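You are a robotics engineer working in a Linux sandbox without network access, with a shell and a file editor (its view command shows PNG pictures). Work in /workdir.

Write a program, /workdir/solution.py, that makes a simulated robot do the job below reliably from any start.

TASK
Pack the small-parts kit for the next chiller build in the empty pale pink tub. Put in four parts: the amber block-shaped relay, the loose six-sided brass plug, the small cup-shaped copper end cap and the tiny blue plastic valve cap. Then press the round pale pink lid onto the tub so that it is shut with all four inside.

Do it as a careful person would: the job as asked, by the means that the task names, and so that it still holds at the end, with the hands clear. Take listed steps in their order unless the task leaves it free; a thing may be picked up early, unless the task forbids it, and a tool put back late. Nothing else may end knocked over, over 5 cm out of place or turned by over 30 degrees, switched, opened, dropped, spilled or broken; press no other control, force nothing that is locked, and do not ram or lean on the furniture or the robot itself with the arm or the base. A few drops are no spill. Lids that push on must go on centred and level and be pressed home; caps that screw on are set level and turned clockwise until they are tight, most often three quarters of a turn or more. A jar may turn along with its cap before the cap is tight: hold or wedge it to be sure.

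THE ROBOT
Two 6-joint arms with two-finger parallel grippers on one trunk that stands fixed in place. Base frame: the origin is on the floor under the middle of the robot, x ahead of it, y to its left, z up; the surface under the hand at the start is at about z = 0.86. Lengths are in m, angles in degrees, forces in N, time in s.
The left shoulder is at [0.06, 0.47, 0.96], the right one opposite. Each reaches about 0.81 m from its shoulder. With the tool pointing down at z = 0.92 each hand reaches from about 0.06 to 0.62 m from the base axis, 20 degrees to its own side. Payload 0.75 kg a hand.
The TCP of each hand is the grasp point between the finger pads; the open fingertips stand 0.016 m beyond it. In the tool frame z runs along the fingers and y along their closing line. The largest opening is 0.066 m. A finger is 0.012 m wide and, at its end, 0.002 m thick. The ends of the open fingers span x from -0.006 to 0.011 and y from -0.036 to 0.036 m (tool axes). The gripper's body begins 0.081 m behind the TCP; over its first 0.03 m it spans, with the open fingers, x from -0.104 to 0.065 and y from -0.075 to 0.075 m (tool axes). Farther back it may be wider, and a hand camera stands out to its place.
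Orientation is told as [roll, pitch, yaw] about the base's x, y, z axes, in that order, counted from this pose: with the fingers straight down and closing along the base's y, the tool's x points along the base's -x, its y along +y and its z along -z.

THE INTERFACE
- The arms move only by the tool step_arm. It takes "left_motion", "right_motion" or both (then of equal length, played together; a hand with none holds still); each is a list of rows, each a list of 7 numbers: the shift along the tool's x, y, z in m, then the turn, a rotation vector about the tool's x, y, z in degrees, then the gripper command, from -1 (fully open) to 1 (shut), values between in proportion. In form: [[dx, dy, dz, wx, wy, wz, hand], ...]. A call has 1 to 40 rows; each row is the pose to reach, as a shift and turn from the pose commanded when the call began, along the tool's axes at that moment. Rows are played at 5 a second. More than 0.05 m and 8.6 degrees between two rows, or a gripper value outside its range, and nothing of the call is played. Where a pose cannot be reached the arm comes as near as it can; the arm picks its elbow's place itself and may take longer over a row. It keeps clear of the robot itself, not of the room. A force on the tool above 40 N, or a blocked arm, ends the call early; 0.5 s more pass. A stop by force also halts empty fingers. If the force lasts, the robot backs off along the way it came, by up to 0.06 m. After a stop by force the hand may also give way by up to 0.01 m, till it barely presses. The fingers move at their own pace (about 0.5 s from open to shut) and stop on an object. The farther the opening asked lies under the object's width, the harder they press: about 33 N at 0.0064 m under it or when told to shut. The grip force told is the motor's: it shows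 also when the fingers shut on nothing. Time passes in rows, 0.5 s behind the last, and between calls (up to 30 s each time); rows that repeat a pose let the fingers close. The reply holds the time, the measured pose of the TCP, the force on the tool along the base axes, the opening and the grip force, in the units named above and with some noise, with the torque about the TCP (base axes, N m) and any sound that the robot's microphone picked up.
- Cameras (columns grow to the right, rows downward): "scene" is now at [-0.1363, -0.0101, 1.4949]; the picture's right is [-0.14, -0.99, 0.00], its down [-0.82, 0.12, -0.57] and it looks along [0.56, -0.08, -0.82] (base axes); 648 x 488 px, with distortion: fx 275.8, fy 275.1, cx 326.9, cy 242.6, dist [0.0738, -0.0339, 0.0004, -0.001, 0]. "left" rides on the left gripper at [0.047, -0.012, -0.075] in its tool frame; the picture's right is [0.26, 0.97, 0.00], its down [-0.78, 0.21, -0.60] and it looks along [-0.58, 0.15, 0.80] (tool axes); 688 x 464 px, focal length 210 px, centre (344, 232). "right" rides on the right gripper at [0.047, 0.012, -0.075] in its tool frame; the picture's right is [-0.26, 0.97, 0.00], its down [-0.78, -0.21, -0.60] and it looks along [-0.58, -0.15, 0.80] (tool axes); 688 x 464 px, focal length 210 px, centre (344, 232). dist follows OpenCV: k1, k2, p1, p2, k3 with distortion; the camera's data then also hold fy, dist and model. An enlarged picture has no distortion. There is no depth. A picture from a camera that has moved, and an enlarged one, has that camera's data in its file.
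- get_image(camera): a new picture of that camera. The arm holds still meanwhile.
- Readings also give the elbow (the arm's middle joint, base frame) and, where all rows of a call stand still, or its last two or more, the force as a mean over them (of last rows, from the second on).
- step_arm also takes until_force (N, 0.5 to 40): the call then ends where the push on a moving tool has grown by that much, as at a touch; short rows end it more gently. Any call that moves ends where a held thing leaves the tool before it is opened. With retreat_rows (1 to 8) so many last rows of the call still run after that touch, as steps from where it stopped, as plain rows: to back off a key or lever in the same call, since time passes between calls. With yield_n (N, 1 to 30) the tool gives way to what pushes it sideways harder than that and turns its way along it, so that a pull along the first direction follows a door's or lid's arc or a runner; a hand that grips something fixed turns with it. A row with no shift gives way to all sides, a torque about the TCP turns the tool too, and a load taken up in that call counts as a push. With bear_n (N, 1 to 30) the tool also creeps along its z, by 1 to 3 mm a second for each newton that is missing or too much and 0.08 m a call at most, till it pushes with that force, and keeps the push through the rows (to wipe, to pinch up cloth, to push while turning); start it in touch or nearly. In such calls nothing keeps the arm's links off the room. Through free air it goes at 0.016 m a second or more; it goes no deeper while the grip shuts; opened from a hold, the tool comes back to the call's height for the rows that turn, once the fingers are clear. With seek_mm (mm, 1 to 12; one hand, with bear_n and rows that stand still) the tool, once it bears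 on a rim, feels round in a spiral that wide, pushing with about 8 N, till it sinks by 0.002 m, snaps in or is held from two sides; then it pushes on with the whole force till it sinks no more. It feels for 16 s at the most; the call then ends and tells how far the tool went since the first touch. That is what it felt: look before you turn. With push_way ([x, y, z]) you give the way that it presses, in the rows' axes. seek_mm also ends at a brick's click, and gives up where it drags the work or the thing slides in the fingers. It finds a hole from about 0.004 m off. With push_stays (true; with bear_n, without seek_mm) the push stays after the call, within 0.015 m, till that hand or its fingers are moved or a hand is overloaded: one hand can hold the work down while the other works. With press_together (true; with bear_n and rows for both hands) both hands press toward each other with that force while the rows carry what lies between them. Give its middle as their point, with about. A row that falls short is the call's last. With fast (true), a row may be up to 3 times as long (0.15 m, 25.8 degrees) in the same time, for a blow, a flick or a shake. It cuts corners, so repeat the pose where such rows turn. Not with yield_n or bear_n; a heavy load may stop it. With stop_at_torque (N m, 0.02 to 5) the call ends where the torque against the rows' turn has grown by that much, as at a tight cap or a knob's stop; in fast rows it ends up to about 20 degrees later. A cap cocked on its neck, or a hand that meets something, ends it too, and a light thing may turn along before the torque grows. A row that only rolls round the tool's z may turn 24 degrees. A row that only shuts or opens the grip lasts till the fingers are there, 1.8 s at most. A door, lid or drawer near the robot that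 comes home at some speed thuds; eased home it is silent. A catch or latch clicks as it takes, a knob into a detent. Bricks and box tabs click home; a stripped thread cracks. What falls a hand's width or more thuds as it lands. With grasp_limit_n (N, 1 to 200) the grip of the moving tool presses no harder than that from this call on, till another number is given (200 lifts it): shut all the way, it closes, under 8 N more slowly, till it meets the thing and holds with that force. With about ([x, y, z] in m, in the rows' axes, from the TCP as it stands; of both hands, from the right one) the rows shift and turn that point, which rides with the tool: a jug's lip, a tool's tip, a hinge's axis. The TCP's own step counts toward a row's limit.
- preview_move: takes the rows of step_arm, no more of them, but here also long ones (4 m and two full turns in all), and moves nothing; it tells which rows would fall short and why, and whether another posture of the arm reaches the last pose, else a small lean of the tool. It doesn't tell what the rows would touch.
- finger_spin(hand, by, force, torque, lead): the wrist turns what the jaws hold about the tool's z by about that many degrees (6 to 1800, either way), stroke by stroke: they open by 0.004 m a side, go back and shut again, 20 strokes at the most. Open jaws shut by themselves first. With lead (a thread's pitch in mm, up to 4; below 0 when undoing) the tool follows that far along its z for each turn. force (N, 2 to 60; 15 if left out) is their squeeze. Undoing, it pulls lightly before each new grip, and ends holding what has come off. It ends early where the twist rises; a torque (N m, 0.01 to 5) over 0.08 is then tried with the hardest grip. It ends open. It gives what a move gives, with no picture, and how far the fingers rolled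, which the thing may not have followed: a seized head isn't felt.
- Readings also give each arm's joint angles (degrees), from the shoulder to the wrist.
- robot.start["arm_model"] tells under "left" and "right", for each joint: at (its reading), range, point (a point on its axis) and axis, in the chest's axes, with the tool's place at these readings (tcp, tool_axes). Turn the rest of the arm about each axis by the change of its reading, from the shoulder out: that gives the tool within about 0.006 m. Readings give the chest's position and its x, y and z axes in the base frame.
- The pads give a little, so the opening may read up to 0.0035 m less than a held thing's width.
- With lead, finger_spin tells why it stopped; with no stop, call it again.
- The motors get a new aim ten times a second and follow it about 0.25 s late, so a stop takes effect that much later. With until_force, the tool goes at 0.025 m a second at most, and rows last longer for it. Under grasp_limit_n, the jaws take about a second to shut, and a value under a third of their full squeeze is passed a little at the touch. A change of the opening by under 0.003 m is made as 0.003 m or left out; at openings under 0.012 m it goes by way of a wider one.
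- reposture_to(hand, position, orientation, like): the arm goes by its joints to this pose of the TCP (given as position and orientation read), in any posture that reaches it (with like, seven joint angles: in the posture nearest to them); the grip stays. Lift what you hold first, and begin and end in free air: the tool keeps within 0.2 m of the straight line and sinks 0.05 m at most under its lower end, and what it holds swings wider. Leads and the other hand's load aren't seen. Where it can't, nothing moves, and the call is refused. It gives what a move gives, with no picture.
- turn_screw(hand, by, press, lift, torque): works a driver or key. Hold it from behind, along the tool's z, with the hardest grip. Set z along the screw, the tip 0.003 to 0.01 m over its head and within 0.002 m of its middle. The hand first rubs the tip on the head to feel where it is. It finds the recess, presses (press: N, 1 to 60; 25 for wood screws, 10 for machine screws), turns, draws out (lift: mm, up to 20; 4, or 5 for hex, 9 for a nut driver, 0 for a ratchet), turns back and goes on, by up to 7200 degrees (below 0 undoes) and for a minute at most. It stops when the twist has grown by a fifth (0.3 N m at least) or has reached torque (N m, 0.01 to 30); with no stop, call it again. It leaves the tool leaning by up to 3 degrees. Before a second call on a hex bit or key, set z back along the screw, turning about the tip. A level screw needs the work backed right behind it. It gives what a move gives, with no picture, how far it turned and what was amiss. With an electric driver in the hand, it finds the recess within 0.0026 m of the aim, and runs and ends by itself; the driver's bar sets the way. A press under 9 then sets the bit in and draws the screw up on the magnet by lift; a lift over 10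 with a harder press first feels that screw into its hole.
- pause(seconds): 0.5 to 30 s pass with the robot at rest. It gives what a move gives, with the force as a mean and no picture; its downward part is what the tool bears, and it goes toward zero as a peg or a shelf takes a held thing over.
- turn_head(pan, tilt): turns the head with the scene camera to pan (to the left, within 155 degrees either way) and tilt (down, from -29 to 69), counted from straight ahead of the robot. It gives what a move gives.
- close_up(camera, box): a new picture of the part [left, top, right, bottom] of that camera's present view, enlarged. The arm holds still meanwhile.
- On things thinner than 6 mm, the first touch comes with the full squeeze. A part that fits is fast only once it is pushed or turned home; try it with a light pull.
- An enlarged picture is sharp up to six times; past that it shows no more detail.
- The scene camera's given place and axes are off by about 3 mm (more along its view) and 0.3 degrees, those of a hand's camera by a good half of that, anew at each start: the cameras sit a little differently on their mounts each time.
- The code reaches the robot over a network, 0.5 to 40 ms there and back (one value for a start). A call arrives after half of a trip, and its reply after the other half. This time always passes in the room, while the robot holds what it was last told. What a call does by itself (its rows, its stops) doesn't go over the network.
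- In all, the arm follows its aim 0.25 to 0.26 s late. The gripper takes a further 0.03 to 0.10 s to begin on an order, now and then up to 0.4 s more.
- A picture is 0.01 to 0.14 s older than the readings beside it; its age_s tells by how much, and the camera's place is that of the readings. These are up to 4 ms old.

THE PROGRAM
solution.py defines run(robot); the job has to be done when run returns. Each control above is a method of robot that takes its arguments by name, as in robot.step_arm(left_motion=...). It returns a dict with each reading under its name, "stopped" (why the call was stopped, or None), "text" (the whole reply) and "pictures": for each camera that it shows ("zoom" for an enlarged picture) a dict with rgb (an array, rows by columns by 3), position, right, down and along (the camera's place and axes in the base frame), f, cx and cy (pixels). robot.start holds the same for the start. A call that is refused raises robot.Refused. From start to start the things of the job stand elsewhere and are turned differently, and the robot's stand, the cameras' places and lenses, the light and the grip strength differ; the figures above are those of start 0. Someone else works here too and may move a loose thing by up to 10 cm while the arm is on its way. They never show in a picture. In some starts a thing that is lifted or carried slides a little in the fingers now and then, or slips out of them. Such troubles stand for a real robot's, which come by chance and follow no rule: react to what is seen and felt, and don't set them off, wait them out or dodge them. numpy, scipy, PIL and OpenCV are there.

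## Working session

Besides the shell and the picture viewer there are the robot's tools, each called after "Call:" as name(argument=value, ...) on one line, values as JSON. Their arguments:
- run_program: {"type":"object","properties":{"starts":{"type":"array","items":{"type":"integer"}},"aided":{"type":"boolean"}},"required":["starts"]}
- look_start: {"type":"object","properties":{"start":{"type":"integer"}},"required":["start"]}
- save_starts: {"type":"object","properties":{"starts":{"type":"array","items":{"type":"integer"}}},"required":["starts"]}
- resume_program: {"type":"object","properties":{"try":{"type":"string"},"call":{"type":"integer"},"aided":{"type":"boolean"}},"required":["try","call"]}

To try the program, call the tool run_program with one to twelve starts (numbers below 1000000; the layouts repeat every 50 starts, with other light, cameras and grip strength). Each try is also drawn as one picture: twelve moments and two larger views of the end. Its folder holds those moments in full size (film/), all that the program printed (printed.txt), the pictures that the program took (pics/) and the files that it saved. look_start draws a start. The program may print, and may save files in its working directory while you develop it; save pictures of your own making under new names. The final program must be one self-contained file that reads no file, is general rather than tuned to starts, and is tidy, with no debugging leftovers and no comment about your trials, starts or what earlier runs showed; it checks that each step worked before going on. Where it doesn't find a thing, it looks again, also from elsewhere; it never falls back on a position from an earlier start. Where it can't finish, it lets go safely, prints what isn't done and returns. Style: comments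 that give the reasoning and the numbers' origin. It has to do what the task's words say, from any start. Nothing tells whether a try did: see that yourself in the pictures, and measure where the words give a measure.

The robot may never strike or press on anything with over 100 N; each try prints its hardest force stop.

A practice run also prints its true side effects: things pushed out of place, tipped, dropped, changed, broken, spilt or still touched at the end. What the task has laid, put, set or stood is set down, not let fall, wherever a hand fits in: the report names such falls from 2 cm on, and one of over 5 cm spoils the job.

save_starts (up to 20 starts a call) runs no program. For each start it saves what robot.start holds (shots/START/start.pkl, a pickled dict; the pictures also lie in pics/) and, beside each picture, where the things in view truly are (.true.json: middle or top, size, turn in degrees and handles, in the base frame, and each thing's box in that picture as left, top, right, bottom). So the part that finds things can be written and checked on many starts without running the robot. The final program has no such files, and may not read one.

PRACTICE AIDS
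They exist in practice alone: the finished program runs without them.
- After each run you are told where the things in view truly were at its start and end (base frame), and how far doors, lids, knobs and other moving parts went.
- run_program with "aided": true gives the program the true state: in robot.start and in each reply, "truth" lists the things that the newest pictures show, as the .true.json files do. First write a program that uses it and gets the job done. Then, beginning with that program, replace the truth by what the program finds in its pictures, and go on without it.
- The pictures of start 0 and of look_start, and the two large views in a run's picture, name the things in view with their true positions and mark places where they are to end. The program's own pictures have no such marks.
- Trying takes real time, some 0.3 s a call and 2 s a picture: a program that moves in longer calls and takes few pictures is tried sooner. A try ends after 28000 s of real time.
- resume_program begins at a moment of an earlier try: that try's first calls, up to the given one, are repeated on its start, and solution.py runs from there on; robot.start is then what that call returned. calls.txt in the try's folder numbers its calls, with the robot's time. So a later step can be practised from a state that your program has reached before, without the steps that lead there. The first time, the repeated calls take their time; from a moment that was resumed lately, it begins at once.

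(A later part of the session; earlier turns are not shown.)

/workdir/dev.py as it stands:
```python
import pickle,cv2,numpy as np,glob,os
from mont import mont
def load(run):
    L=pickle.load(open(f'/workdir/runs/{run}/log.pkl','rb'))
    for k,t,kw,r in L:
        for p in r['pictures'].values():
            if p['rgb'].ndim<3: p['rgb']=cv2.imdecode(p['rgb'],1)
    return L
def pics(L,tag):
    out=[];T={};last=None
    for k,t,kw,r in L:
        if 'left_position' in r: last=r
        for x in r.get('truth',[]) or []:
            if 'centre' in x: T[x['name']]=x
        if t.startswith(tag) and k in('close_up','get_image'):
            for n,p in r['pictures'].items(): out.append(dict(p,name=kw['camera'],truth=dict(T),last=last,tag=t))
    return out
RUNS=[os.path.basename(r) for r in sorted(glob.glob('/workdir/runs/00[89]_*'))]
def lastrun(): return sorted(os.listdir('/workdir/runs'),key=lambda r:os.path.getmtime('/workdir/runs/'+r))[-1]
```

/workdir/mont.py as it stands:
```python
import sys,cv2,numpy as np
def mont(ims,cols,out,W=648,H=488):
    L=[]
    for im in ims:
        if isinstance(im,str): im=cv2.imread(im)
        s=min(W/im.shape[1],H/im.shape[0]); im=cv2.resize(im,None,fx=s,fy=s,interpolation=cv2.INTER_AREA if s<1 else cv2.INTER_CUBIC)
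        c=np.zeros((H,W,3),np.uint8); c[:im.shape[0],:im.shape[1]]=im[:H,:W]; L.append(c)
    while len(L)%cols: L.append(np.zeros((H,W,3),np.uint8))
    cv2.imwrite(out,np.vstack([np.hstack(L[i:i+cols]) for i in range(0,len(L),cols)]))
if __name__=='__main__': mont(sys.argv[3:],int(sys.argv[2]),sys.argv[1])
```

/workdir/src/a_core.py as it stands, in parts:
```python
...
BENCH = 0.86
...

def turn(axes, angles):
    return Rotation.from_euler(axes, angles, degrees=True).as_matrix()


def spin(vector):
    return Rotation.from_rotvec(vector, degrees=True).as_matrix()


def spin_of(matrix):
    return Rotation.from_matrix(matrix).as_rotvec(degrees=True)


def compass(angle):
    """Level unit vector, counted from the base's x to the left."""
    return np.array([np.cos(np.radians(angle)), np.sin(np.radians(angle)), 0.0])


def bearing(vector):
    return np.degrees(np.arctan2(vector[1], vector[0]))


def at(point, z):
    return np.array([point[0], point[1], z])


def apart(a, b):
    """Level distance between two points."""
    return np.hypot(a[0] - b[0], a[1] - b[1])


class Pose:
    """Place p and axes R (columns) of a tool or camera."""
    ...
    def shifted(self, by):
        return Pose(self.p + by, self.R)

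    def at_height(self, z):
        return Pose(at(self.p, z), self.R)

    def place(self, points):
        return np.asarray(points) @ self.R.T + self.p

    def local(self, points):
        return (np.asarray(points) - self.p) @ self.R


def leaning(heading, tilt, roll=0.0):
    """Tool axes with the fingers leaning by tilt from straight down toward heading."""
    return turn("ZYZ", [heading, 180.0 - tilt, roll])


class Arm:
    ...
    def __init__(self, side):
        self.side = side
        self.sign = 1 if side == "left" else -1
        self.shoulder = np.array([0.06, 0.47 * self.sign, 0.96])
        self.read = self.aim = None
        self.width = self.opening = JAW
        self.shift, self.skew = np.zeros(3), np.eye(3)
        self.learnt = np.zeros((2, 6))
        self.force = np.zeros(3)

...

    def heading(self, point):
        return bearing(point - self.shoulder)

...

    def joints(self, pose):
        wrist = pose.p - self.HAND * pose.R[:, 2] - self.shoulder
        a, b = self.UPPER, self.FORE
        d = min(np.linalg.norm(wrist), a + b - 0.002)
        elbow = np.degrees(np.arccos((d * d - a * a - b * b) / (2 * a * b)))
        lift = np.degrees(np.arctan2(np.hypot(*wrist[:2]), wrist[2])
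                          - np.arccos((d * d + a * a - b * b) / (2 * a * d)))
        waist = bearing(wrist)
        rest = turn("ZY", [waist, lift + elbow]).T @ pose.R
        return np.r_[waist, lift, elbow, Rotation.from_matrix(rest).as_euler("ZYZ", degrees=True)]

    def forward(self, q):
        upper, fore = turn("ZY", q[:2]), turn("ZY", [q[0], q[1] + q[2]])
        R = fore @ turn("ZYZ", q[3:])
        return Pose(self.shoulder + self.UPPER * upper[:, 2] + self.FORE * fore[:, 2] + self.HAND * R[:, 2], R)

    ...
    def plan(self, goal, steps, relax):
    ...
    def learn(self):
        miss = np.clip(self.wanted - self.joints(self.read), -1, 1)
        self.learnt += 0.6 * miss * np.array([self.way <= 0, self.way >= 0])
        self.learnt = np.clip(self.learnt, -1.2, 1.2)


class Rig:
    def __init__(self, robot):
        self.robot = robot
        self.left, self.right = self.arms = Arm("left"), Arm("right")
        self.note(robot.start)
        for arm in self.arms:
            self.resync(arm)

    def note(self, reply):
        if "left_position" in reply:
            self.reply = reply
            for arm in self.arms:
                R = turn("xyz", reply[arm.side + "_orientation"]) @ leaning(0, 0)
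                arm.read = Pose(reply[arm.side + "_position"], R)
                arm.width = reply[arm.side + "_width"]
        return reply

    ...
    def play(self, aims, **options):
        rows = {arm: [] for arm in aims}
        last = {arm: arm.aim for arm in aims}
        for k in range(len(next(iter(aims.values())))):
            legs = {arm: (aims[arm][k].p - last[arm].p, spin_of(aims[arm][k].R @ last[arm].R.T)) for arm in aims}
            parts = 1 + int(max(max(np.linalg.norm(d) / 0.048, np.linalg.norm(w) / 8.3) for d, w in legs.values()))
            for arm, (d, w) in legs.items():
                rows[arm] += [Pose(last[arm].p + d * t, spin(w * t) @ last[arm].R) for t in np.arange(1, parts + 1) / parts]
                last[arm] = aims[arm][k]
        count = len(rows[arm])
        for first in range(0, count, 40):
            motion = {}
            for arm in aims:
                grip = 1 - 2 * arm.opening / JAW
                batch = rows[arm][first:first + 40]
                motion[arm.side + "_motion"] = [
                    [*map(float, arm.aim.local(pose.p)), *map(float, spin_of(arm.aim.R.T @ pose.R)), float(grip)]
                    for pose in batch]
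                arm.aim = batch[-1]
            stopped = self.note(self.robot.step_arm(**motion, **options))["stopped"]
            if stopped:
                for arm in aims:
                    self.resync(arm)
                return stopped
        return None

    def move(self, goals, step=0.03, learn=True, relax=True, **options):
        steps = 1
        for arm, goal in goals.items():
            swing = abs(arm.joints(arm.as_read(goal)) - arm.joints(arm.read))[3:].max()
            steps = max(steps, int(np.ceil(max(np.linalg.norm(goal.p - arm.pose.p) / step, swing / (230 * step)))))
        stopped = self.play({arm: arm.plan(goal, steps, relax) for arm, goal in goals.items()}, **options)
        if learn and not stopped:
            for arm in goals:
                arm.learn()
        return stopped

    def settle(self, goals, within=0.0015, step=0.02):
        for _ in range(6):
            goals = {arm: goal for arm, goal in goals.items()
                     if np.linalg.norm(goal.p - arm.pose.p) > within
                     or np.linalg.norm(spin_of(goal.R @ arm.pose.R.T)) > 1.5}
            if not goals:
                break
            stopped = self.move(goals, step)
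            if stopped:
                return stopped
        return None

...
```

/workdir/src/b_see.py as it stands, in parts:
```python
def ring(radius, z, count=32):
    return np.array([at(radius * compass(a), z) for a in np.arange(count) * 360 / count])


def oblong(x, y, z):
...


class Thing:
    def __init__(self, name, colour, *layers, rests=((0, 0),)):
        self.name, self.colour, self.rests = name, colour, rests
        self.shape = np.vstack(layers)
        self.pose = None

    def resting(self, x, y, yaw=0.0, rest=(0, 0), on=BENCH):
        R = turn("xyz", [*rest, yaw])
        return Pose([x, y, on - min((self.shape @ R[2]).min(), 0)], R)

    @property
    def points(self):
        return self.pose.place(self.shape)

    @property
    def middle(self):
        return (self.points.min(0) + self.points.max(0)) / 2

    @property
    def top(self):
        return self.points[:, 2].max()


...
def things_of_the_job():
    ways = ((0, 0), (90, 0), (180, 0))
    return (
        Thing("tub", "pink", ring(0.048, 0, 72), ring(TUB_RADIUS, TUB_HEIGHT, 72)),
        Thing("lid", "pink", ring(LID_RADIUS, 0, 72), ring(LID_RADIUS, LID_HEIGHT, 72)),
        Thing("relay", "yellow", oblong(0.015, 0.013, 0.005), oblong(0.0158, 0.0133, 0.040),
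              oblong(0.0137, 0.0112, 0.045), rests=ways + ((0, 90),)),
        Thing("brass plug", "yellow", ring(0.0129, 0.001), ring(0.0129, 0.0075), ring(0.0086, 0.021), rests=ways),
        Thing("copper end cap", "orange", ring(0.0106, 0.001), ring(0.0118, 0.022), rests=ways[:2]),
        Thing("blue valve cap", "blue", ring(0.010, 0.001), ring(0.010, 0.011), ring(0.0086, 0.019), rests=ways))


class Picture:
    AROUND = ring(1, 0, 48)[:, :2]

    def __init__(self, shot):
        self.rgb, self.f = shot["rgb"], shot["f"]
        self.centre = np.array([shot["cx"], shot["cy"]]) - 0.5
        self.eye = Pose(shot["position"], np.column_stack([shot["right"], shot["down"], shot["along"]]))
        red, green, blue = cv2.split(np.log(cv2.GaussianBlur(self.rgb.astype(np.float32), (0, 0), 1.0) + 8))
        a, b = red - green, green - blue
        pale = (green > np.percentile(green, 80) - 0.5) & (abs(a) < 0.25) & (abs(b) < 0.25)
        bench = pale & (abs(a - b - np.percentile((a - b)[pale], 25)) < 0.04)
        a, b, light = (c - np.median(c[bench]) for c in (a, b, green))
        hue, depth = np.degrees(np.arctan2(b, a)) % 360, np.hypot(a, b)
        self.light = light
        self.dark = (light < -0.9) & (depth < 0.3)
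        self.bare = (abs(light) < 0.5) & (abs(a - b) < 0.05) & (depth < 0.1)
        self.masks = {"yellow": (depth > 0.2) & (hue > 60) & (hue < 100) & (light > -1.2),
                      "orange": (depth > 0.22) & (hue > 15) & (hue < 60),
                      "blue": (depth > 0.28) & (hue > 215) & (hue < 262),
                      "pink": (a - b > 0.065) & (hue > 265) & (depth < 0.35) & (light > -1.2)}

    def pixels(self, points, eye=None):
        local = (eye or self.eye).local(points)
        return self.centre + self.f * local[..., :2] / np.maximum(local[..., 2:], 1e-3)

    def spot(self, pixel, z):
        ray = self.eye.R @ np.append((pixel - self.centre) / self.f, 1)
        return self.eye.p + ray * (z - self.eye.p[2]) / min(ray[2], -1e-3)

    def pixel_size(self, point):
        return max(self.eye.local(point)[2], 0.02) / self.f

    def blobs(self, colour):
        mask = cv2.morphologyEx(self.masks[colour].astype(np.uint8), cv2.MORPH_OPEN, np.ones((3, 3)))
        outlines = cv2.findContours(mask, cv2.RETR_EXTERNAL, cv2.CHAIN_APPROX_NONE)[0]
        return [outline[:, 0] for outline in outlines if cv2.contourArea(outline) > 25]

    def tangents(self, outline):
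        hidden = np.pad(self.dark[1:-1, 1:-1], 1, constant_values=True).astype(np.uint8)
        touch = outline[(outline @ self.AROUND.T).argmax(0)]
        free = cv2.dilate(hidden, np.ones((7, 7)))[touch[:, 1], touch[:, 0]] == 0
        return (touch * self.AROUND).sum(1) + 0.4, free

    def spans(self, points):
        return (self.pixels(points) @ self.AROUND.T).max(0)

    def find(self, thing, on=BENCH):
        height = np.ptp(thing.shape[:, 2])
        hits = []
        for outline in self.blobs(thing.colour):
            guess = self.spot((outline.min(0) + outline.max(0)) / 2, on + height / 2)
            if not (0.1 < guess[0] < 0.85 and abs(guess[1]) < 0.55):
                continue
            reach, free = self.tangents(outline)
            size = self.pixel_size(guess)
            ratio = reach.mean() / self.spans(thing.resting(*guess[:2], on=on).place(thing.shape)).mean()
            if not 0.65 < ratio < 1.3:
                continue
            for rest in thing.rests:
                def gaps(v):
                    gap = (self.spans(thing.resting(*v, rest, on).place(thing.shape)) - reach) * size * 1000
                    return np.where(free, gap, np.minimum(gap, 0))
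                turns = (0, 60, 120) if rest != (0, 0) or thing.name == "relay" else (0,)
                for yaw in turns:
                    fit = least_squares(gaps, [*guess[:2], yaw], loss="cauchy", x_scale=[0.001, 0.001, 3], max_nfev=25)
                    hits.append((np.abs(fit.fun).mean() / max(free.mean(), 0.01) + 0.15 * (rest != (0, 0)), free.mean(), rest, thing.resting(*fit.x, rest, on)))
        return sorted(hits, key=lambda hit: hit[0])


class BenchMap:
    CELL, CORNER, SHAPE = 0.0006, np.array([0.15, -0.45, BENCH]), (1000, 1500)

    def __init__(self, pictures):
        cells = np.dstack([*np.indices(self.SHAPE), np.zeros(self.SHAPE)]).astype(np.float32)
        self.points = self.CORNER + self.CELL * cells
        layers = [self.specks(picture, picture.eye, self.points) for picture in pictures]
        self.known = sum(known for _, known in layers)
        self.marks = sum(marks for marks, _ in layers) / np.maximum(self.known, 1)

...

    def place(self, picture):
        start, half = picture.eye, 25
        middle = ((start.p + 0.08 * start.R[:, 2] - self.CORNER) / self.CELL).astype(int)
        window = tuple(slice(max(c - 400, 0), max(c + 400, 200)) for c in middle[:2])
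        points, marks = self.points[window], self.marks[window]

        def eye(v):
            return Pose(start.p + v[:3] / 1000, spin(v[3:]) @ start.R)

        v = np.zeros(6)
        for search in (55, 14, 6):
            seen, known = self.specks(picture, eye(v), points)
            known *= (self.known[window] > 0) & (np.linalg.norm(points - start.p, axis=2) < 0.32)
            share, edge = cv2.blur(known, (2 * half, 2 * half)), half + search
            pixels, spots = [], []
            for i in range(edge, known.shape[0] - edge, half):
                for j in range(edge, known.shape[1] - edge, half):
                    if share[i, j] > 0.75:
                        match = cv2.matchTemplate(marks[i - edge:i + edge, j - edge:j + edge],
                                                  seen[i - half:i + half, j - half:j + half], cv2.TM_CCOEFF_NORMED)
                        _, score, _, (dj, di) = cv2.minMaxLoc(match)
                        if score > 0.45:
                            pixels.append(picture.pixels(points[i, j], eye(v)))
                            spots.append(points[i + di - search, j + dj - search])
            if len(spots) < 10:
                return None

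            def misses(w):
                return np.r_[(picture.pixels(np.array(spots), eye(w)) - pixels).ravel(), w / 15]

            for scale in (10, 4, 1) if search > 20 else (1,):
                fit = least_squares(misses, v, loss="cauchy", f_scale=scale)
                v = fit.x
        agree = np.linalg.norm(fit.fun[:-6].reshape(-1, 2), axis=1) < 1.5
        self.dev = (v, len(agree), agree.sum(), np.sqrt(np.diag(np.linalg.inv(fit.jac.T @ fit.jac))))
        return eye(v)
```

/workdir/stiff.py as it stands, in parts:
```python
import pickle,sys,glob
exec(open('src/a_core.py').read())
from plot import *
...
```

```bash
cd /workdir && cat > t_off.py <<'EOF'
from t_find import *
import pickle
D={}
for run in RUNS:
    L=load(run); P=pics(L,'tile'); Q=[Picture(p) for p in P]; M=BenchMap(Q); print(run)
    for p in pics(L,'hand'):
        q=Picture(p); e=M.place(q)
        if e is None: continue
        v,n,k,sd=M.dev; s=p['name']; a=Arm(s); r=p['last']
        read=Pose(r[s+'_position'],turn('xyz',r[s+'_orientation'])@leaning(0,0))
        true=Pose(e.place(q.eye.local(read.p)),e.R@q.eye.R.T@read.R)
        print('   ',s[0],a.joints(read),a.joints(true)-a.joints(read),(true.p-read.p)*1000,'%.1f'%sd[:3].max())
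        D.setdefault((run,s),[]).append((read.p,read.R,true.p,true.R,sd[:3].max()))
pickle.dump(D,open('v/off.pkl','wb'))
EOF
python3 t_off.py | head -48
```

```text
008_start12
    l [-46.5  36.9  50.3  -0.1  92.6  -0.2] [-2.1 -0.7  0.6  2.7 -2.9 -2.8] [ -1.3 -11.3   3.3] 1.0
    l [-46.4  38.8  64.5  -0.   76.7   0.3] [-2.  -0.5  0.4  2.5 -2.5 -2.6] [ -1.7 -11.4   2.5] 0.4
    l [-54.4  23.2  70.9   0.1  85.7  -0.2] [-1.6 -0.5  0.   1.8 -2.6 -2.1] [  0.5 -10.    3.9] 1.9
    l [-54.4  26.4  83.1   0.   70.3  -0.2] [-2.4 -0.3 -0.   2.7 -2.8 -2.9] [ -1.7 -13.6   2.5] 0.4
    r [64.2 45.4 38.3 -0.  76.3 -0.2] [-2.7 -1.9  2.2  5.2  1.2 -0.3] [  2.9 -14.8   4.6] 1.4
    r [64.1 46.2 54.   0.1 59.8  0.1] [-2.6 -1.8  2.2  5.3  1.  -0.6] [  3.4 -14.4   3.6] 0.6
    r [50.7 53.1 41.6  0.1 25.2 -0.1] [-2.6 -1.3  1.8  7.7  0.7 -2.3] [ 11.6 -18.3  -0.3] 2.0
    r [50.8 57.7 50.1 -0.3 12.4  0.4] [-2.4 -0.8  0.9  9.9  1.4 -4.8] [ 13.5 -17.9  -0.4] 0.7
    r [46.7 45.  37.8  0.  82.1 -0.1] [-2.9  1.1 -3.1  4.8  4.6 -0.5] [  4.1 -12.2   4.5] 3.0
008_start9
    l [-33.1  47.   40.3  -0.1  57.7   0.3] [-0.1 -1.2  3.  -1.  -4.7  4.2] [ 1.  -5.3  1.1] 2.0
    l [-33.1  49.2  53.8   0.1  42.5   0.2] [-0.5  0.4 -0.5 -0.5 -1.6  3.9] [ 1.8 -8.8  2.7] 0.8
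    l [-56.4  44.8  40.4  -0.1  69.6  -0.2] [-0.7  0.4 -0.8  0.6 -1.9  2.7] [  0.  -10.2   3.6] 1.0
    l [-56.4  46.2  55.4  -0.2  53.5  -0.1] [-0.7  0.7 -1.3  0.6 -1.4  2.6] [  0.2 -11.1   3.2] 0.4
    r [38.8 21.4 73.3 -0.1 85.1  0.1] [-3.  -0.7  0.7  3.8  1.  -1.2] [ -0.5 -10.    2. ] 1.1
    r [38.7 25.4 85.4 -0.1 69.3  0.1] [-2.8 -0.8  1.   3.7  0.6 -1.1] [ -0.6 -10.2   1.4] 0.3
    r [51.5 49.7 37.4 -0.2 53.2  0.2] [-2.  -1.4  1.7  4.3  0.8 -0.3] [  3.8 -13.1   1.9] 2.0
    r [51.5 51.6 51.1 -0.  37.   0.1] [-2.1 -1.4  2.2  4.8  0.1 -1. ] [  5.5 -14.6   0.6] 0.5
    r [38.3 47.9 35.   0.1 71.9 -0.2] [-1.4 -0.7  0.7  2.7  0.9  0.7] [-0.4 -8.1  2.1] 4.4
009_start1
    l [-40.9  18.9  76.7   0.   84.5  -0.1] [-0.2 -1.1  1.6 -0.2 -1.7  3.7] [-2.4 -0.7 -0.8] 2.6
    l [-40.9  22.9  88.7   0.   68.3  -0.1] [-0.5 -0.8  1.3 -0.1 -1.7  3.3] [-2.8 -2.  -0.9] 0.4
    l [-33.   43.9  38.3   0.1  97.8   0.1] [-0.4 -2.1  3.8  0.2 -3.   3.3] [-3.7 -1.  -0.9] 1.4
    l [-33.   44.8  54.9  -0.2  80.7   0.3] [-0.3 -1.6  2.9 -0.1 -2.8  3.3] [-3.4 -1.1 -1. ] 0.4
    l [-38.4  49.1  36.2  -0.1  59.7  -0. ] [-0.8 -2.   3.7  1.2 -2.9  2.5] [-5.4 -2.1  1.4] 2.3
    r [61.7 43.7 41.  -0.2 75.4  0.2] [ 0.6  0.9 -1.2 -1.1 -0.1  0.3] [ 0.2  5.4 -1.5] 0.8
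    r [61.6 45.1 56.3  0.4 58.7 -0.3] [ 0.5  0.9 -1.2 -1.1  0.   0.4] [ 0.2  5.2 -0.9] 0.3
    r [35.6 52.9 33.5 -0.  48.6 -0.1] [ 0.2  2.3 -4.6  0.2  2.6 -0.6] [2.8 5.3 1.4] 6.5
009_start11
    l [-36.6  14.4  82.5  -0.2  83.    0.2] [ 0.9 -2.   2.7 -4.2 -3.5 -6.6] [-5.6 -6.2 -0.1] 1.6
    l [-36.7  18.7  94.5  -0.1  66.7   0.1] [ 0.7 -1.6  2.2 -3.9 -3.3 -6.9] [-4.7 -6.5  0. ] 0.4
    l [-46.8  12.6  84.9  -0.   82.4   0.1] [ 0.4 -2.   2.5 -3.9 -3.5 -7.2] [-7.9 -7.1  0.1] 1.7
    l [-46.9  17.5  96.4   0.   66.4   0. ] [ 0.3 -1.5  1.9 -3.8 -3.1 -7.3] [-6.6 -7.4  0.6] 0.6
    l [-45.   42.1  41.9  -0.2  90.9  -0.2] [ 0.7 -2.8  4.8 -3.9 -4.8 -7.1] [-5.7 -4.9  1.3] 1.3
    r [65.3 41.5 42.5 -0.1 95.8  0. ] [ 0.2  1.9 -2.8 -3.1  2.8  1. ] [ 8.7 -3.9 -2.2] 1.6
    r [65.4 42.6 58.3 -0.  79.5 -0. ] [ 0.4  1.6 -2.1 -3.4  2.6  1.3] [ 7.6 -4.3 -2.6] 0.4
    r [51.  44.9 40.1 -0.1 69.9 -0. ] [ 0.6  2.5 -3.9 -3.4  3.3  1.5] [ 5.  -1.  -4.8] 1.1
009_start2
    l [-42.7  29.8  61.    0.1  88.9  -0.1] [-2.3  0.2 -0.   4.8 -1.2 -1.3] [ 2.6 -4.2 -0.4] 1.0
    l [-42.8  32.6  74.2   0.1  73.1  -0.1] [-2.1 -0.4  0.9  4.6 -1.7 -1.3] [ 1.  -2.3 -0.6] 0.3
    l [-69.3  44.5  38.3  -0.2  87.4  -0. ] [-1.9  0.3  0.   4.6 -1.3 -0.9] [-0.7 -5.4 -1.5] 1.3
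    l [-61.5  48.7  35.4   0.   66.   -0. ] [-1.9  3.7 -6.9  4.5  3.8 -0.7] [ -1.6 -10.7   0.5] 2.5
    r [55.4 11.6 86.1  0.  82.4  0. ] [-1.2 -0.6  0.2  1.4  1.2  1.5] [-1.3 -6.1  2.8] 1.7
    r [55.4 16.4 97.9  0.  65.7  0. ] [-1.4 -0.1 -0.5  1.9  2.   1. ] [-0.3 -4.6  3.2] 0.5
    r [52.6 46.6 38.9  0.2 64.4 -0.2] [-0.9  0.  -0.6  1.7  1.8  1.8] [ 1.  -5.7  0.8] 0.7
    r [52.5 48.6 53.  -0.1 48.8  0.1] [-0.8 -0.2 -0.3  1.8  1.7  1.7] [ 0.9 -5.6  0.8] 0.3
    r [52.3 38.5 47.4  0.  93.9 -0.2] [-1.   0.4 -1.3  1.4  2.3  2. ] [ 0.2 -4.9  3.3] 1.3
```

```bash
cd /workdir && cat > lay.py <<'EOF'
import json,numpy as np
LAY={}
for s in range(40):
    th={}
    for c in ['scene','left','right']:
        for t in json.load(open(f'/workdir/shots/{s}/pics/000_{c}.true.json'))['things']:
            if 'centre' in t: th.setdefault(t['name'],t)
    LAY[s]=th
if __name__=='__main__':
  for s,th in LAY.items():
    o=[]
    for n in ['flux tub','amber relay','brass plug','copper end cap','blue service cap','flux tub lid']:
        if n not in th: o.append(' '*24); continue
        x,y,_=th[n]['centre']; t=th.get('flux tub')
        o.append('%3.0f %3.0f L%2.0f R%2.0f t%2.0f '%(x*100,y*100,100*np.hypot(x-.06,y-.47),100*np.hypot(x-.06,y+.47),100*np.hypot(x-t['centre'][0],y-t['centre'][1]) if t else 0))
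    print('%2d'%s,'|'.join(o))
EOF
python3 lay.py
```

```text
 0  54  -4 L70 R64 t 0 | 66 -11 L83 R70 t14 | 42   2 L57 R61 t13 | 43  16 L48 R73 t23 | 30 -16 L68 R39 t26 |                        
 1  57   7 L65 R74 t 0 | 62  -7 L78 R68 t15 | 36  21 L40 R74 t25 | 49  19 L51 R79 t14 | 34   4 L51 R58 t23 |                        
 2  36  -8 L63 R49 t 0 | 44   2 L58 R62 t13 | 39  16 L45 R72 t25 | 25  -4 L55 R47 t11 | 26 -18 L68 R36 t13 | 42 -25 L80 R42 t18 
 3  44   4 L57 R64 t 0 | 56   8 L64 R74 t12 | 50  18 L52 R78 t15 | 37  16 L44 R70 t14 | 24  -9 L59 R42 t24 | 42 -20 L76 R45 t24 
 4  42   8 L53 R66 t 0 | 60  23 L59 R89 t24 | 46  27 L45 R84 t19 | 39  20 L42 R75 t12 | 35  -1 L56 R55 t11 |                        
 5  49  -0 L64 R64 t 0 | 60 -11 L80 R65 t16 | 53   9 L60 R73 t10 | 34  15 L43 R68 t21 | 29  -5 L57 R48 t20 | 47 -25 L83 R47 t25 
 6  42 -10 L68 R52 t 0 | 61  -7 L77 R68 t19 | 44   5 L57 R65 t16 | 30   8 L45 R60 t22 | 23  -3 L53 R47 t20 | 42 -25 L80 R42 t15 
 7  41  -4 L62 R55 t 0 | 58   6 L66 R75 t20 | 38  18 L43 R73 t23 | 52  -3 L68 R63 t11 | 33 -22 L74 R37 t20 | 47 -25 L83 R47 t22 
 8  44   6 L56 R65 t 0 | 49  17 L52 R77 t12 | 42  27 L41 R82 t22 | 30  21 L35 R72 t21 | 45  -6 L66 R56 t12 | 42 -20 L76 R45 t26 
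 9  54  -9 L74 R61 t 0 | 47   5 L59 R66 t15 | 59  12 L64 R80 t22 | 39  -3 L60 R55 t16 | 38 -21 L75 R41 t20 | 47 -25 L83 R47 t17 
10  54  -1 L68 R67 t 0 | 52  16 L56 R78 t17 | 51   9 L58 R72 t11 | 22  16 L35 R65 t36 | 46 -11 L70 R53 t13 | 42 -20 L76 R45 t23 
11  43  10 L52 R68 t 0 | 44  -0 L61 R60 t11 | 36  25 L37 R78 t16 | 31  20 L36 R72 t16 | 27  -2 L53 R50 t20 | 42 -20 L76 R45 t30 
12  45  -6 L66 R57 t 0 | 52   8 L60 R72 t16 | 39  12 L48 R68 t19 | 30  13 L42 R65 t24 | 31   6 L49 R58 t18 | 42 -20 L76 R45 t14 
13  47   1 L62 R63 t 0 | 63  -5 L77 R71 t16 | 57  11 L63 R77 t14 | 28  11 L42 R62 t22 | 47  -8 L69 R57 t 9 | 47 -20 L79 R49 t21 
14  42   7 L54 R65 t 0 | 54   0 L67 R68 t14 | 55  10 L61 R75 t13 | 37  22 L40 R76 t16 | 30  -8 L61 R45 t20 | 42 -20 L76 R45 t27 
15  44  12 L52 R70 t 0 | 53   8 L61 R72 t10 | 34  27 L34 R79 t18 | 26  21 L33 R71 t20 | 29   9 L44 R61 t15 | 42 -15 L72 R48 t27 
16  46   7 L57 R67 t 0 | 54  -6 L72 R63 t15 | 40  28 L39 R82 t22 | 23  19 L33 R68 t26 | 41  -9 L66 R52 t17 |                        
17  42  -7 L65 R54 t 0 | 57  -3 L71 R67 t16 | 30  14 L41 R66 t24 | 25   4 L47 R54 t19 | 29 -19 L69 R36 t17 | 42 -25 L80 R42 t18 
18  43   2 L58 R61 t 0 | 62   8 L68 R78 t20 | 49  24 L49 R83 t22 | 40  12 L49 R68 t10 | 38  -6 L62 R52 t10 | 47 -20 L79 R49 t23 
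19  42  -6 L64 R55 t 0 | 51   5 L62 R68 t13 | 42  16 L47 R72 t22 | 28  20 L35 R71 t30 | 27 -20 L70 R34 t21 | 42 -20 L76 R45 t14 
20  38  -1 L57 R56 t 0 | 56  -3 L70 R67 t18 | 44  18 L48 R75 t20 | 25  19 L34 R69 t23 | 26 -15 L65 R38 t18 | 42 -15 L72 R48 t15 
21  41   3 L56 R61 t 0 | 52  18 L55 R79 t18 | 45  22 L47 R79 t19 | 29  -3 L55 R50 t13 | 24 -14 L63 R38 t24 | 42 -20 L76 R45 t23 
22  45  -0 L61 R61 t 0 | 56  17 L58 R81 t20 | 37  24 L39 R77 t25 | 41  17 L46 R73 t17 | 25   1 L50 R52 t20 | 42 -20 L76 R45 t20 
23  41  -4 L62 R55 t 0 | 46   6 L57 R66 t11 | 30  18 L37 R69 t26 | 31   3 L51 R56 t13 | 33 -18 L70 R39 t16 | 42 -20 L76 R45 t16 
24  53   0 L66 R67 t 0 | 51  11 L57 R74 t11 | 33  25 L35 R77 t31 | 33  -1 L55 R53 t20 | 34 -20 L73 R39 t28 | 42 -20 L76 R45 t23 
25  48 -11 L71 R55 t 0 | 62  -5 L77 R70 t16 | 48   7 L58 R69 t18 | 34  -2 L57 R53 t16 | 39  -3 L60 R55 t11 | 47 -25 L83 R47 t14 
26  45   5 L57 R66 t 0 | 55  16 L58 R80 t14 | 38  26 L38 R80 t22 | 33  22 L37 R74 t21 | 23  -9 L59 R41 t27 | 42 -20 L76 R45 t26 
27  43  -6 L64 R56 t 0 | 51   7 L60 R70 t14 | 58  17 L60 R83 t27 | 35   5 L51 R60 t14 | 34 -10 L63 R46 t11 | 42 -20 L76 R45 t14 
28  49   7 L59 R69 t 0 | 59   8 L65 R77 t10 | 35  25 L36 R78 t23 | 38   0 L57 R57 t13 | 26  -7 L58 R45 t27 | 42 -20 L76 R45 t28 
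29  39 -11 L66 R49 t 0 | 56  -7 L74 R64 t18 | 45   4 L58 R64 t16 | 40  18 L44 R73 t29 | 27 -16 L66 R37 t13 | 42 -25 L80 R42 t15 
30  46  -3 L64 R60 t 0 | 56   0 L68 R69 t10 | 41  10 L51 R67 t14 | 32  -3 L56 R51 t14 | 25 -20 L69 R33 t27 | 42 -20 L76 R45 t17 
31  44  -6 L65 R56 t 0 | 66  -9 L83 R71 t22 | 48  18 L51 R77 t24 | 43   6 L55 R64 t11 | 38 -18 L72 R43 t14 | 47 -25 L83 R47 t19 
32  38  -0 L57 R57 t 0 | 56  10 L62 R76 t20 | 49  27 L48 R86 t29 | 39  15 L46 R70 t15 | 38 -12 L67 R48 t11 | 47 -20 L79 R49 t22 
33  43  -3 L62 R57 t 0 | 60  -5 L75 R68 t17 | 36  22 L39 R75 t26 | 39  12 L49 R68 t15 | 26  -2 L53 R49 t17 | 42 -20 L76 R45 t17 
34  43  -5 L64 R56 t 0 | 54  16 L57 R79 t24 | 44  26 L43 R82 t31 | 39  22 L42 R76 t27 | 25  -2 L53 R49 t18 | 42 -20 L76 R45 t15 
35  53  -2 L68 R65 t 0 | 65  -8 L81 R71 t13 | 46  22 L47 R80 t25 | 32   3 L51 R57 t22 | 39 -19 L74 R43 t22 | 47 -25 L83 R47 t24 
36  41  -1 L59 R58 t 0 | 62  18 L63 R86 t28 | 41  19 L45 R74 t20 | 38  13 L47 R68 t14 | 30   8 L46 R60 t14 | 47 -15 L74 R52 t16 
37  43   2 L58 R61 t 0 | 59  18 L61 R84 t23 | 44  15 L50 R73 t14 | 28  25 L31 R75 t28 | 32  -1 L55 R53 t11 | 42 -15 L72 R48 t17 
38  42  -7 L65 R54 t 0 | 54  11 L60 R75 t22 | 48  12 L54 R72 t20 | 41  17 L46 R73 t24 | 25 -10 L61 R41 t17 | 42 -20 L76 R45 t13 
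39  34  -5 L59 R50 t 0 | 59  14 L62 R81 t32 | 51  20 L53 R81 t30 | 36  25 L38 R78 t30 | 22 -11 L60 R39 t13 | 42 -20 L76 R45 t17 
```

```bash
cd /workdir && python3 - <<'EOF'
import pickle
d=pickle.load(open('shots/0/start.pkl','rb'))
m=d['arm_model']
for s in('left','right'):
    print(s,{k:v for k,v in m[s].items() if k!='joints'} if isinstance(m[s],dict) else '')
    for j in m[s]['joints']: print('  ',j)
L=pickle.load(open('runs/012_start3/log.pkl','rb'))
r=L[87][3]; print({k:v for k,v in r.items() if k not in('pictures','truth','text')}); print(r['text'][-400:])
EOF
```

```text
left {'at': [61.06, 30.26, 0.0, 29.55, -0.04, 120.82, 60.93], 'range': [[-175.0, 175.0], [-104.0, 70.0], [0.0, 0.0], [2.0, 178.0], [-175.0, 175.0], [-105.0, 126.0], [-175.0, 175.0]], 'point': [[0.06, 0.47, -0.048], [0.06, 0.47, 0.0], [0.06, 0.47, 0.0], [0.158, 0.2927, 0.2291], [0.2417, 0.1414, 0.3297], [0.2835, 0.0658, 0.38], [0.283, 0.0668, 0.2752]], 'axis': [[0.0, 0.0, -1.0], [0.8751, 0.4839, 0.0], [0.0, 0.0, 0.0], [0.8751, 0.4839, 0.0], [-0.4183, 0.7564, -0.5028], [0.875, 0.4842, 0.0005], [0.0049, -0.01, 0.9999]], 'slides': [False, False, False, False, False, False, False], 'tcp': [0.2826, 0.0677, 0.1802], 'tool_axes': [[-1.0, 0.001, 0.0041], [0.0011, 1.0, 0.01], [-0.0041, 0.01, -0.9999]]}Traceback (most recent call last):
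  File "<stdin>", line 6, in <module>
KeyError: 'joints'
```

```bash
cd /workdir && python3 - <<'EOF'
import pickle
L=pickle.load(open('runs/012_start3/log.pkl','rb'))
r=L[87][3]; print({k:v for k,v in r.items() if k not in('pictures','truth','text')}); print(r['text'][-300:])
EOF
```

```text
{'stopped': None, 'clock': 148.0, 'left_position': [0.3034, -0.0425, 0.9721], 'left_orientation': [0.3, -0.6, -64.5], 'left_wrist_force': [5.4, -11.7, 25.6], 'left_wrist_torque': [0.62, -0.15, -0.01], 'left_width': 0.051, 'left_finger_force': 0.1, 'left_joint angles': [64.7, 53.7, 0.0, 20.4, -0.3, 105.4, 0.1], 'left_elbow': [0.178, 0.2201, 1.09], 'right_position': [0.3005, -0.3995, 1.0774], 'right_orientation': [-0.3, -0.5, 50.1], 'right_wrist_force': [0.8, 0.4, -0.4], 'right_wrist_torque': [-0.02, -0.01, 0.0], 'right_width': 0.0551, 'right_finger_force': 0.1, 'right_joint angles': [16.3, -20.8, 0.0, 107.9, 0.0, 92.4, -33.9], 'right_elbow': [0.0111, -0.4842, 1.262], "left joints allow a turn about the tool's z of": [170.0, -170.0], 'chest position': [-0.0001, -0.0002, 0.9599], 'chest axes': [[1.0, 0.0, 0.0003], [0.0, 1.0, 0.0], [-0.0003, 0.0, 1.0]], 'head pan, tilt': [-0.1, 48.0], 'heard': 'snap'}
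[16.3, -20.8, 0.0, 107.9, 0.0, 92.4, -33.9]
right_elbow: [0.0111, -0.4842, 1.262]
left joints allow a turn about the tool's z of: [170.0, -170.0]
chest position: [-0.0001, -0.0002, 0.9599]
chest axes: [[1.0, 0.0, 0.0003], [0.0, 1.0, 0.0], [-0.0003, 0.0, 1.0]]
head pan, tilt: [-0.1, 48.0]
heard: snap
```

```bash
cd /workdir && python3 - <<'EOF'
s=open('src/a_core.py').read()
s=s.replace('''def turn(axes''','''class Mishap(Exception):
    """A step went wrong and may be tried again."""


def turn(axes''',1)
s=s.replace('''    def at_height(self, z):
        return Pose(at(self.p, z), self.R)
''','''    def at_height(self, z):
        return Pose(at(self.p, z), self.R)

    def backed(self, by):
        return self.shifted(-by * self.R[:, 2])
''')
s=s.replace('''        self.shift, self.skew = np.zeros(3), np.eye(3)
''','''        self.error = np.zeros(6)
''')
i=s.index('    @property\n    def pose(self)'); j=s.index('    def heading(')
s=s[:i]+'''    @property
    def pose(self):
        return self.corrected(self.read, self.error)

    def corrected(self, pose, error):
        return Pose(pose.p + error[:3] / 1000, self.forward(self.joints(pose) + np.r_[0, 0, 0, error[3:]]).R)

    def as_read(self, pose):
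        read = self.corrected(pose, -self.error)
        return Pose(read.p, pose.R @ self.corrected(read, self.error).R.T @ read.R)

'''+s[j:]
s=s.replace('''    def joints(self, pose):''','''    def strain(self, pose):
        pose = self.as_read(pose)
        q, stretch = self.joints(pose), self.stretch(pose)
        if stretch > 0.592 or q[1] > 67 or abs(q[3]) > 100 or not 14 < q[4] < 121 or abs(q[5]) > 166:
            return np.inf
        return 20 * max(stretch - 0.57, 0)

    def within_reach(self, pose):
        wrist = self.as_read(pose).backed(self.HAND).p - self.shoulder
        excess = np.hypot(*wrist[:2]) - np.sqrt(0.585 ** 2 - wrist[2] ** 2)
        return pose.shifted(-max(excess, 0) * compass(bearing(wrist)))

    def joints(self, pose):''')
s=s.replace('''        self.note(robot.start)
''','''        self.heard = ""
        self.note(robot.start)
''')
s=s.replace('''            self.reply = reply
''','''            self.reply = reply
            self.heard += str(reply.get("heard", ""))
''')
s=s.replace('''                return stopped
        return None

    def move(''','''                raise Mishap(stopped)

    def move(''')
i=s.index('        stopped = self.play({arm: arm.plan')
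s=s[:i]+'''        self.play({arm: arm.plan(goal, steps, relax) for arm, goal in goals.items()}, **options)
        if learn:
            for arm in goals:
                arm.learn()

    def settle(self, goals, within=0.0015, step=0.02):
        for _ in range(4):
            goals = {arm: goal for arm, goal in goals.items()
                     if np.linalg.norm(goal.p - arm.pose.p) > within
                     or np.linalg.norm(spin_of(goal.R @ arm.pose.R.T)) > 1.5}
            if goals:
                self.move(goals, step)

    def jaws(self, arm, opening, **options):
        arm.opening = opening
        self.play({arm: [arm.aim] * 4}, **options)
'''
open('src/a_core.py','w').write(s)

s=open('src/b_see.py').read()
i=s.index('class Thing'); 
s=s[:i]+'''AROUND = ring(1, 0, 48)[:, :2]


class Thing:
    def __init__(self, name, colour, layers, hold=None, rests=((0, 0),)):
        self.name, self.colour, self.hold, self.rests = name, colour, hold, rests
        self.shape = np.vstack(layers)
        self.round = len(layers[0]) > 4
        self.pose, self.rest = None, rests[0]

    def resting(self, x, y, yaw=0.0, rest=(0, 0), on=BENCH):
        R = turn("xyz", [*rest, yaw])
        return Pose([x, y, on - min((self.shape @ R[2]).min(), 0)], R)

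    @property
    def points(self):
        return self.pose.place(self.shape)

    @property
    def middle(self):
        return (self.points.min(0) + self.points.max(0)) / 2

    @property
    def top(self):
        return self.points[:, 2].max()

    def width(self, toward):
        return np.ptp(self.points @ compass(toward))

    def gaps(self, points):
        sideways = points[..., :2] @ AROUND[::2].T - (self.points[:, :2] @ AROUND[::2].T).max(0)
        return np.maximum(sideways.max(-1), points[..., 2] - self.top)


TUB_RADIUS, TUB_FOOT, TUB_HEIGHT, LID_RADIUS, LID_HEIGHT = 0.053, 0.048, 0.094, 0.056, 0.012
RIM, FLOOR = BENCH + TUB_HEIGHT, BENCH + 0.004


def things_of_the_job():
    ways = ((0, 0), (90, 0), (180, 0))
    return (
        Thing("tub", "pink", [ring(TUB_FOOT, 0, 72), ring(TUB_RADIUS, TUB_HEIGHT, 72)]),
        Thing("lid", "pink", [ring(LID_RADIUS, 0, 72), ring(LID_RADIUS, LID_HEIGHT, 72)]),
        Thing("relay", "yellow", [oblong(0.0155, 0.013, 0.004), oblong(0.0158, 0.0133, 0.040),
                                  oblong(0.0137, 0.0112, 0.045)], 0.011, ways + ((0, 90),)),
        Thing("brass plug", "yellow", [ring(0.0129, 0.001), ring(0.0129, 0.0075), ring(0.0086, 0.021)], 0.003, ways),
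        Thing("copper end cap", "orange", [ring(0.0106, 0.001), ring(0.0118, 0.022)], 0.008, ways[:2]),
        Thing("blue valve cap", "blue", [ring(0.010, 0.001), ring(0.010, 0.011), ring(0.0086, 0.019)], 0.006, ways))


class Picture:
    def __init__(self, shot):
        self.rgb, self.f = shot["rgb"], shot["f"]
        self.centre = np.array([shot["cx"], shot["cy"]]) - 0.5
        self.eye = Pose(shot["position"], np.column_stack([shot["right"], shot["down"], shot["along"]]))
        red, green, blue = cv2.split(np.log(cv2.GaussianBlur(self.rgb.astype(np.float32), (0, 0), 1.0) + 8))
        a, b = red - green, green - blue
        pale = (green > np.percentile(green, 80) - 0.5) & (abs(a) < 0.25) & (abs(b) < 0.25)
        bench = pale & (abs(a - b - np.percentile((a - b)[pale], 25)) < 0.04)
        a, b, self.light = (c - np.median(c[bench]) for c in (a, b, green))
        hue, depth = np.degrees(np.arctan2(b, a)) % 360, np.hypot(a, b)
        self.bare = (abs(self.light) < 0.5) & (abs(a - b) < 0.05) & (depth < 0.1)
        self.masks = {"yellow": (depth > 0.2) & (hue > 60) & (hue < 100) & (self.light > -1.2),
                      "orange": (depth > 0.22) & (hue > 15) & (hue < 60),
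                      "blue": (depth > 0.28) & (hue > 215) & (hue < 262),
                      "pink": (a - b > 0.065) & (hue > 265) & (depth < 0.35) & (self.light > -1.2),
                      "dark": (self.light < -0.9) & (depth < 0.3)}
        for colour, mask in self.masks.items():
            side = 9 if colour == "dark" else 3
            self.masks[colour] = cv2.morphologyEx(mask.astype(np.uint8), cv2.MORPH_OPEN, np.ones((side, side)))

    def pixels(self, points, eye=None):
        local = (eye or self.eye).local(points)
        return self.centre + self.f * local[..., :2] / np.maximum(local[..., 2:], 1e-3)

    def spot(self, pixel, z):
        ray = self.eye.R @ np.append((pixel - self.centre) / self.f, 1)
        return self.eye.p + ray * (z - self.eye.p[2]) / min(ray[2], -1e-3)

    def pixel_size(self, point):
        return max(self.eye.local(point)[2], 0.02) / self.f

    def spans(self, points):
        return (self.pixels(points) @ AROUND.T).max(0)

    def find(self, thing, rests, near=None, within=0.0, on=BENCH):
        hidden = np.pad(self.masks["dark"][1:-1, 1:-1], 1, constant_values=1)
        if thing.colour != "pink" and on == BENCH:
            hidden |= cv2.erode(self.masks["pink"], np.ones((3, 3)))
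        hidden = cv2.dilate(hidden, np.ones((9, 9)))
        best = (0.0, None, None)
        for outline in cv2.findContours(self.masks[thing.colour], cv2.RETR_EXTERNAL, cv2.CHAIN_APPROX_NONE)[0]:
            outline = outline[:, 0]
            guess = self.spot((outline.min(0) + outline.max(0)) / 2, on + thing.shape[:, 2].max() / 2)
            if not (0.15 < guess[0] < 0.8 and abs(guess[1]) < 0.5) or near is not None and apart(guess, near) > within:
                continue
            touch = outline[(outline @ AROUND.T).argmax(0)]
            reach, free = (touch * AROUND).sum(1) + 0.4, hidden[touch[:, 1], touch[:, 0]] == 0
            if not 0.6 < reach.mean() / self.spans(thing.resting(*guess[:2], on=on).place(thing.shape)).mean() < 1.8:
                continue
            size = self.pixel_size(guess)
            slack = 0.0004 + 0.7 * size
            for rest in rests:
                def gaps(v):
                    gap = (self.spans(thing.resting(*v, rest, on).place(thing.shape)) - reach) * size / slack
                    return np.where(free, gap, np.minimum(gap, 0))

                for yaw in (0,) if thing.round and rest[0] != 90 else range(0, 360 if thing.round else 180, 60):
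                    v = [*guess[:2], yaw]
                    for scale in (3, 1):
                        v = least_squares(gaps, v, loss="cauchy", f_scale=scale, x_scale=[1, 1, 3000], max_nfev=20).x
                    gap = gaps(v)
                    score = np.mean(free / (1 + gap ** 4)) - np.mean(gap > 2) - 0.1 * (rest != rests[0])
                    if score > best[0]:
                        best = (score, thing.resting(*v, rest, on), rest)
        return best

'''+s[s.index('\nclass BenchMap'):]
s=s.replace('''    def place(self, picture):
        start, half = picture.eye, 25
''','''    def place(self, picture, eye, before):
        start, half = eye(before), 25
''')
s=s.replace('''
        def eye(v):
            return Pose(start.p + v[:3] / 1000, spin(v[3:]) @ start.R)

        v = np.zeros(6)
''','''        v = before
''')
s=s.replace("            pixels, spots = [], []\n","            starts, spots = [], []\n")
s=s.replace("pixels.append(picture.pixels(points[i, j], eye(v)))","starts.append(points[i, j])")
s=s.replace('''                return None

            def misses(w):
                return np.r_[(picture.pixels(np.array(spots), eye(w)) - pixels).ravel(), w / 15]
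''','''                return None
            pixels = picture.pixels(np.array(starts), eye(v))

            def misses(w):
                return np.r_[(picture.pixels(np.array(spots), eye(w)) - pixels).ravel(), (w - before) / 2]
''')
s=s.replace('''        return eye(v)
''','''        return v if agree.sum() >= max(12, 0.35 * len(agree)) else None
''')
open('src/b_see.py','w').write(s)
EOF
cat > t_find.py <<'EOF'
import sys,time
exec(open('src/a_core.py').read()+open('src/b_see.py').read())
from dev import *
np.set_printoptions(precision=1,suppress=True,linewidth=200)
TN={'tub':'flux tub','lid':'flux tub lid','relay':'amber relay','brass plug':'brass plug','copper end cap':'copper end cap','blue valve cap':'blue service cap'}
if __name__=='__main__':
  for run in sys.argv[1:] or RUNS:
    L=load(run); P=pics(L,'tile'); TT=pics(L,'')[-1]['truth']; TT.update(P[-1]['truth']); t0=time.time()
    Q=[Picture(p) for p in P]; o=[]
    for th in things_of_the_job():
        good=[];bad=[]; t=TT.get(TN[th.name])
        for q in Q:
            sc,pose,rest=q.find(th,th.rests)
            if pose is None: continue
            th.pose=pose
            (good if t and apart(th.middle,t['centre'])<.015 else bad).append((round(sc,2),'' if rest==(0,0) else '*'))
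        o.append('%s %.2f%s/%.2f%s'%(th.name[:3],*max(good+[(0,'')]),*max(bad+[(0,'')])))
    print(run,*o,'%.1f'%(time.time()-t0))
EOF
python3 t_find.py
```

```text
008_start12 tub 0.55/0.00 lid 0.61/0.00 rel 0.68/0.00 bra 0.92/0.59* cop 0.98/0.09 blu 0.95/0.26* 1.6
008_start9 tub 0.76/0.12 lid 0.96/0.00 rel 0.64/0.00 bra 0.97/0.52* cop 0.99/0.11* blu 0.96/0.00 1.2
009_start1 tub 0.97/0.12 lid 0.96/0.27 rel 0.60*/0.00 bra 0.89/0.56* cop 0.99/0.18* blu 0.90/0.00 1.0
009_start11 tub 0.61/0.00 lid 0.76/0.23 rel 0.66/0.00 bra 0.91/0.55* cop 0.99/0.08 blu 0.90/0.25* 1.4
009_start2 tub 0.71/0.00 lid 0.82/0.13 rel 0.52/0.00 bra 0.89/0.51* cop 0.98/0.30* blu 0.91/0.27* 1.4
009_start24 tub 0.96/0.00 lid 0.80/0.00 rel 0.23/0.00 bra 0.84/0.51* cop 0.98/0.06 blu 0.84/0.26* 1.5
009_start31 tub 0.97/0.12 lid 0.99/0.00 rel 0.62/0.00 bra 0.88/0.50* cop 0.94/0.13* blu 0.93/0.00 1.3
009_start39 tub 0.86/0.00 lid 0.74/0.25 rel 0.79/0.00 bra 0.92/0.60* cop 0.99/0.05 blu 0.92/0.25* 1.3
009_start6 tub 0.56/0.00 lid 0.77/0.07 rel 0.70/0.00 bra 0.91/0.49* cop 0.99/0.29* blu 0.95/0.26* 1.5
009_start7 tub 0.61/0.11 lid 0.92/0.00 rel 0.00/0.72* bra 0.90/0.50* cop 0.00/0.15* blu 0.98/0.00 1.0
```

```bash
cd /workdir && cat > t_rel.py <<'EOF'
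from t_find import *
crops=[]
def draw(q,th,pose,w=60):
    th.pose=pose; c=q.pixels(th.middle); Z=300/(2*w)
    A=np.array([[Z,0,150-Z*c[0]],[0,Z,150-Z*c[1]]]); im=cv2.warpAffine(q.rgb[...,::-1].copy(),A,(300,300),flags=cv2.INTER_CUBIC)
    m=cv2.warpAffine(q.masks[th.colour]*255,A,(300,300))>127
    cv2.drawContours(im,cv2.findContours(m.astype(np.uint8),cv2.RETR_LIST,1)[0],-1,(255,0,0),1)
    cv2.polylines(im,[cv2.convexHull(((q.pixels(th.points)-c)*Z+150).astype(np.int32))],True,(0,0,255),1); return im
if __name__=='__main__':
  for run in RUNS:
    L=load(run); P=pics(L,'tile'); t=P[-1]['truth']['amber relay']; th=things_of_the_job()[2]
    h=[(*q.find(th,[(0,0)],t['centre'],.03),q) for q in map(Picture,P)]; sc,pose,rest,q=max(h,key=lambda h:h[0])
    im=draw(q,th,pose); cv2.putText(im,'%.2f'%sc,(5,20),0,.7,(0,0,0),2); crops.append(im)
  mont(crops,5,'v/a.png',300,300)
EOF
python3 t_rel.py
```

```text
(no output)
```

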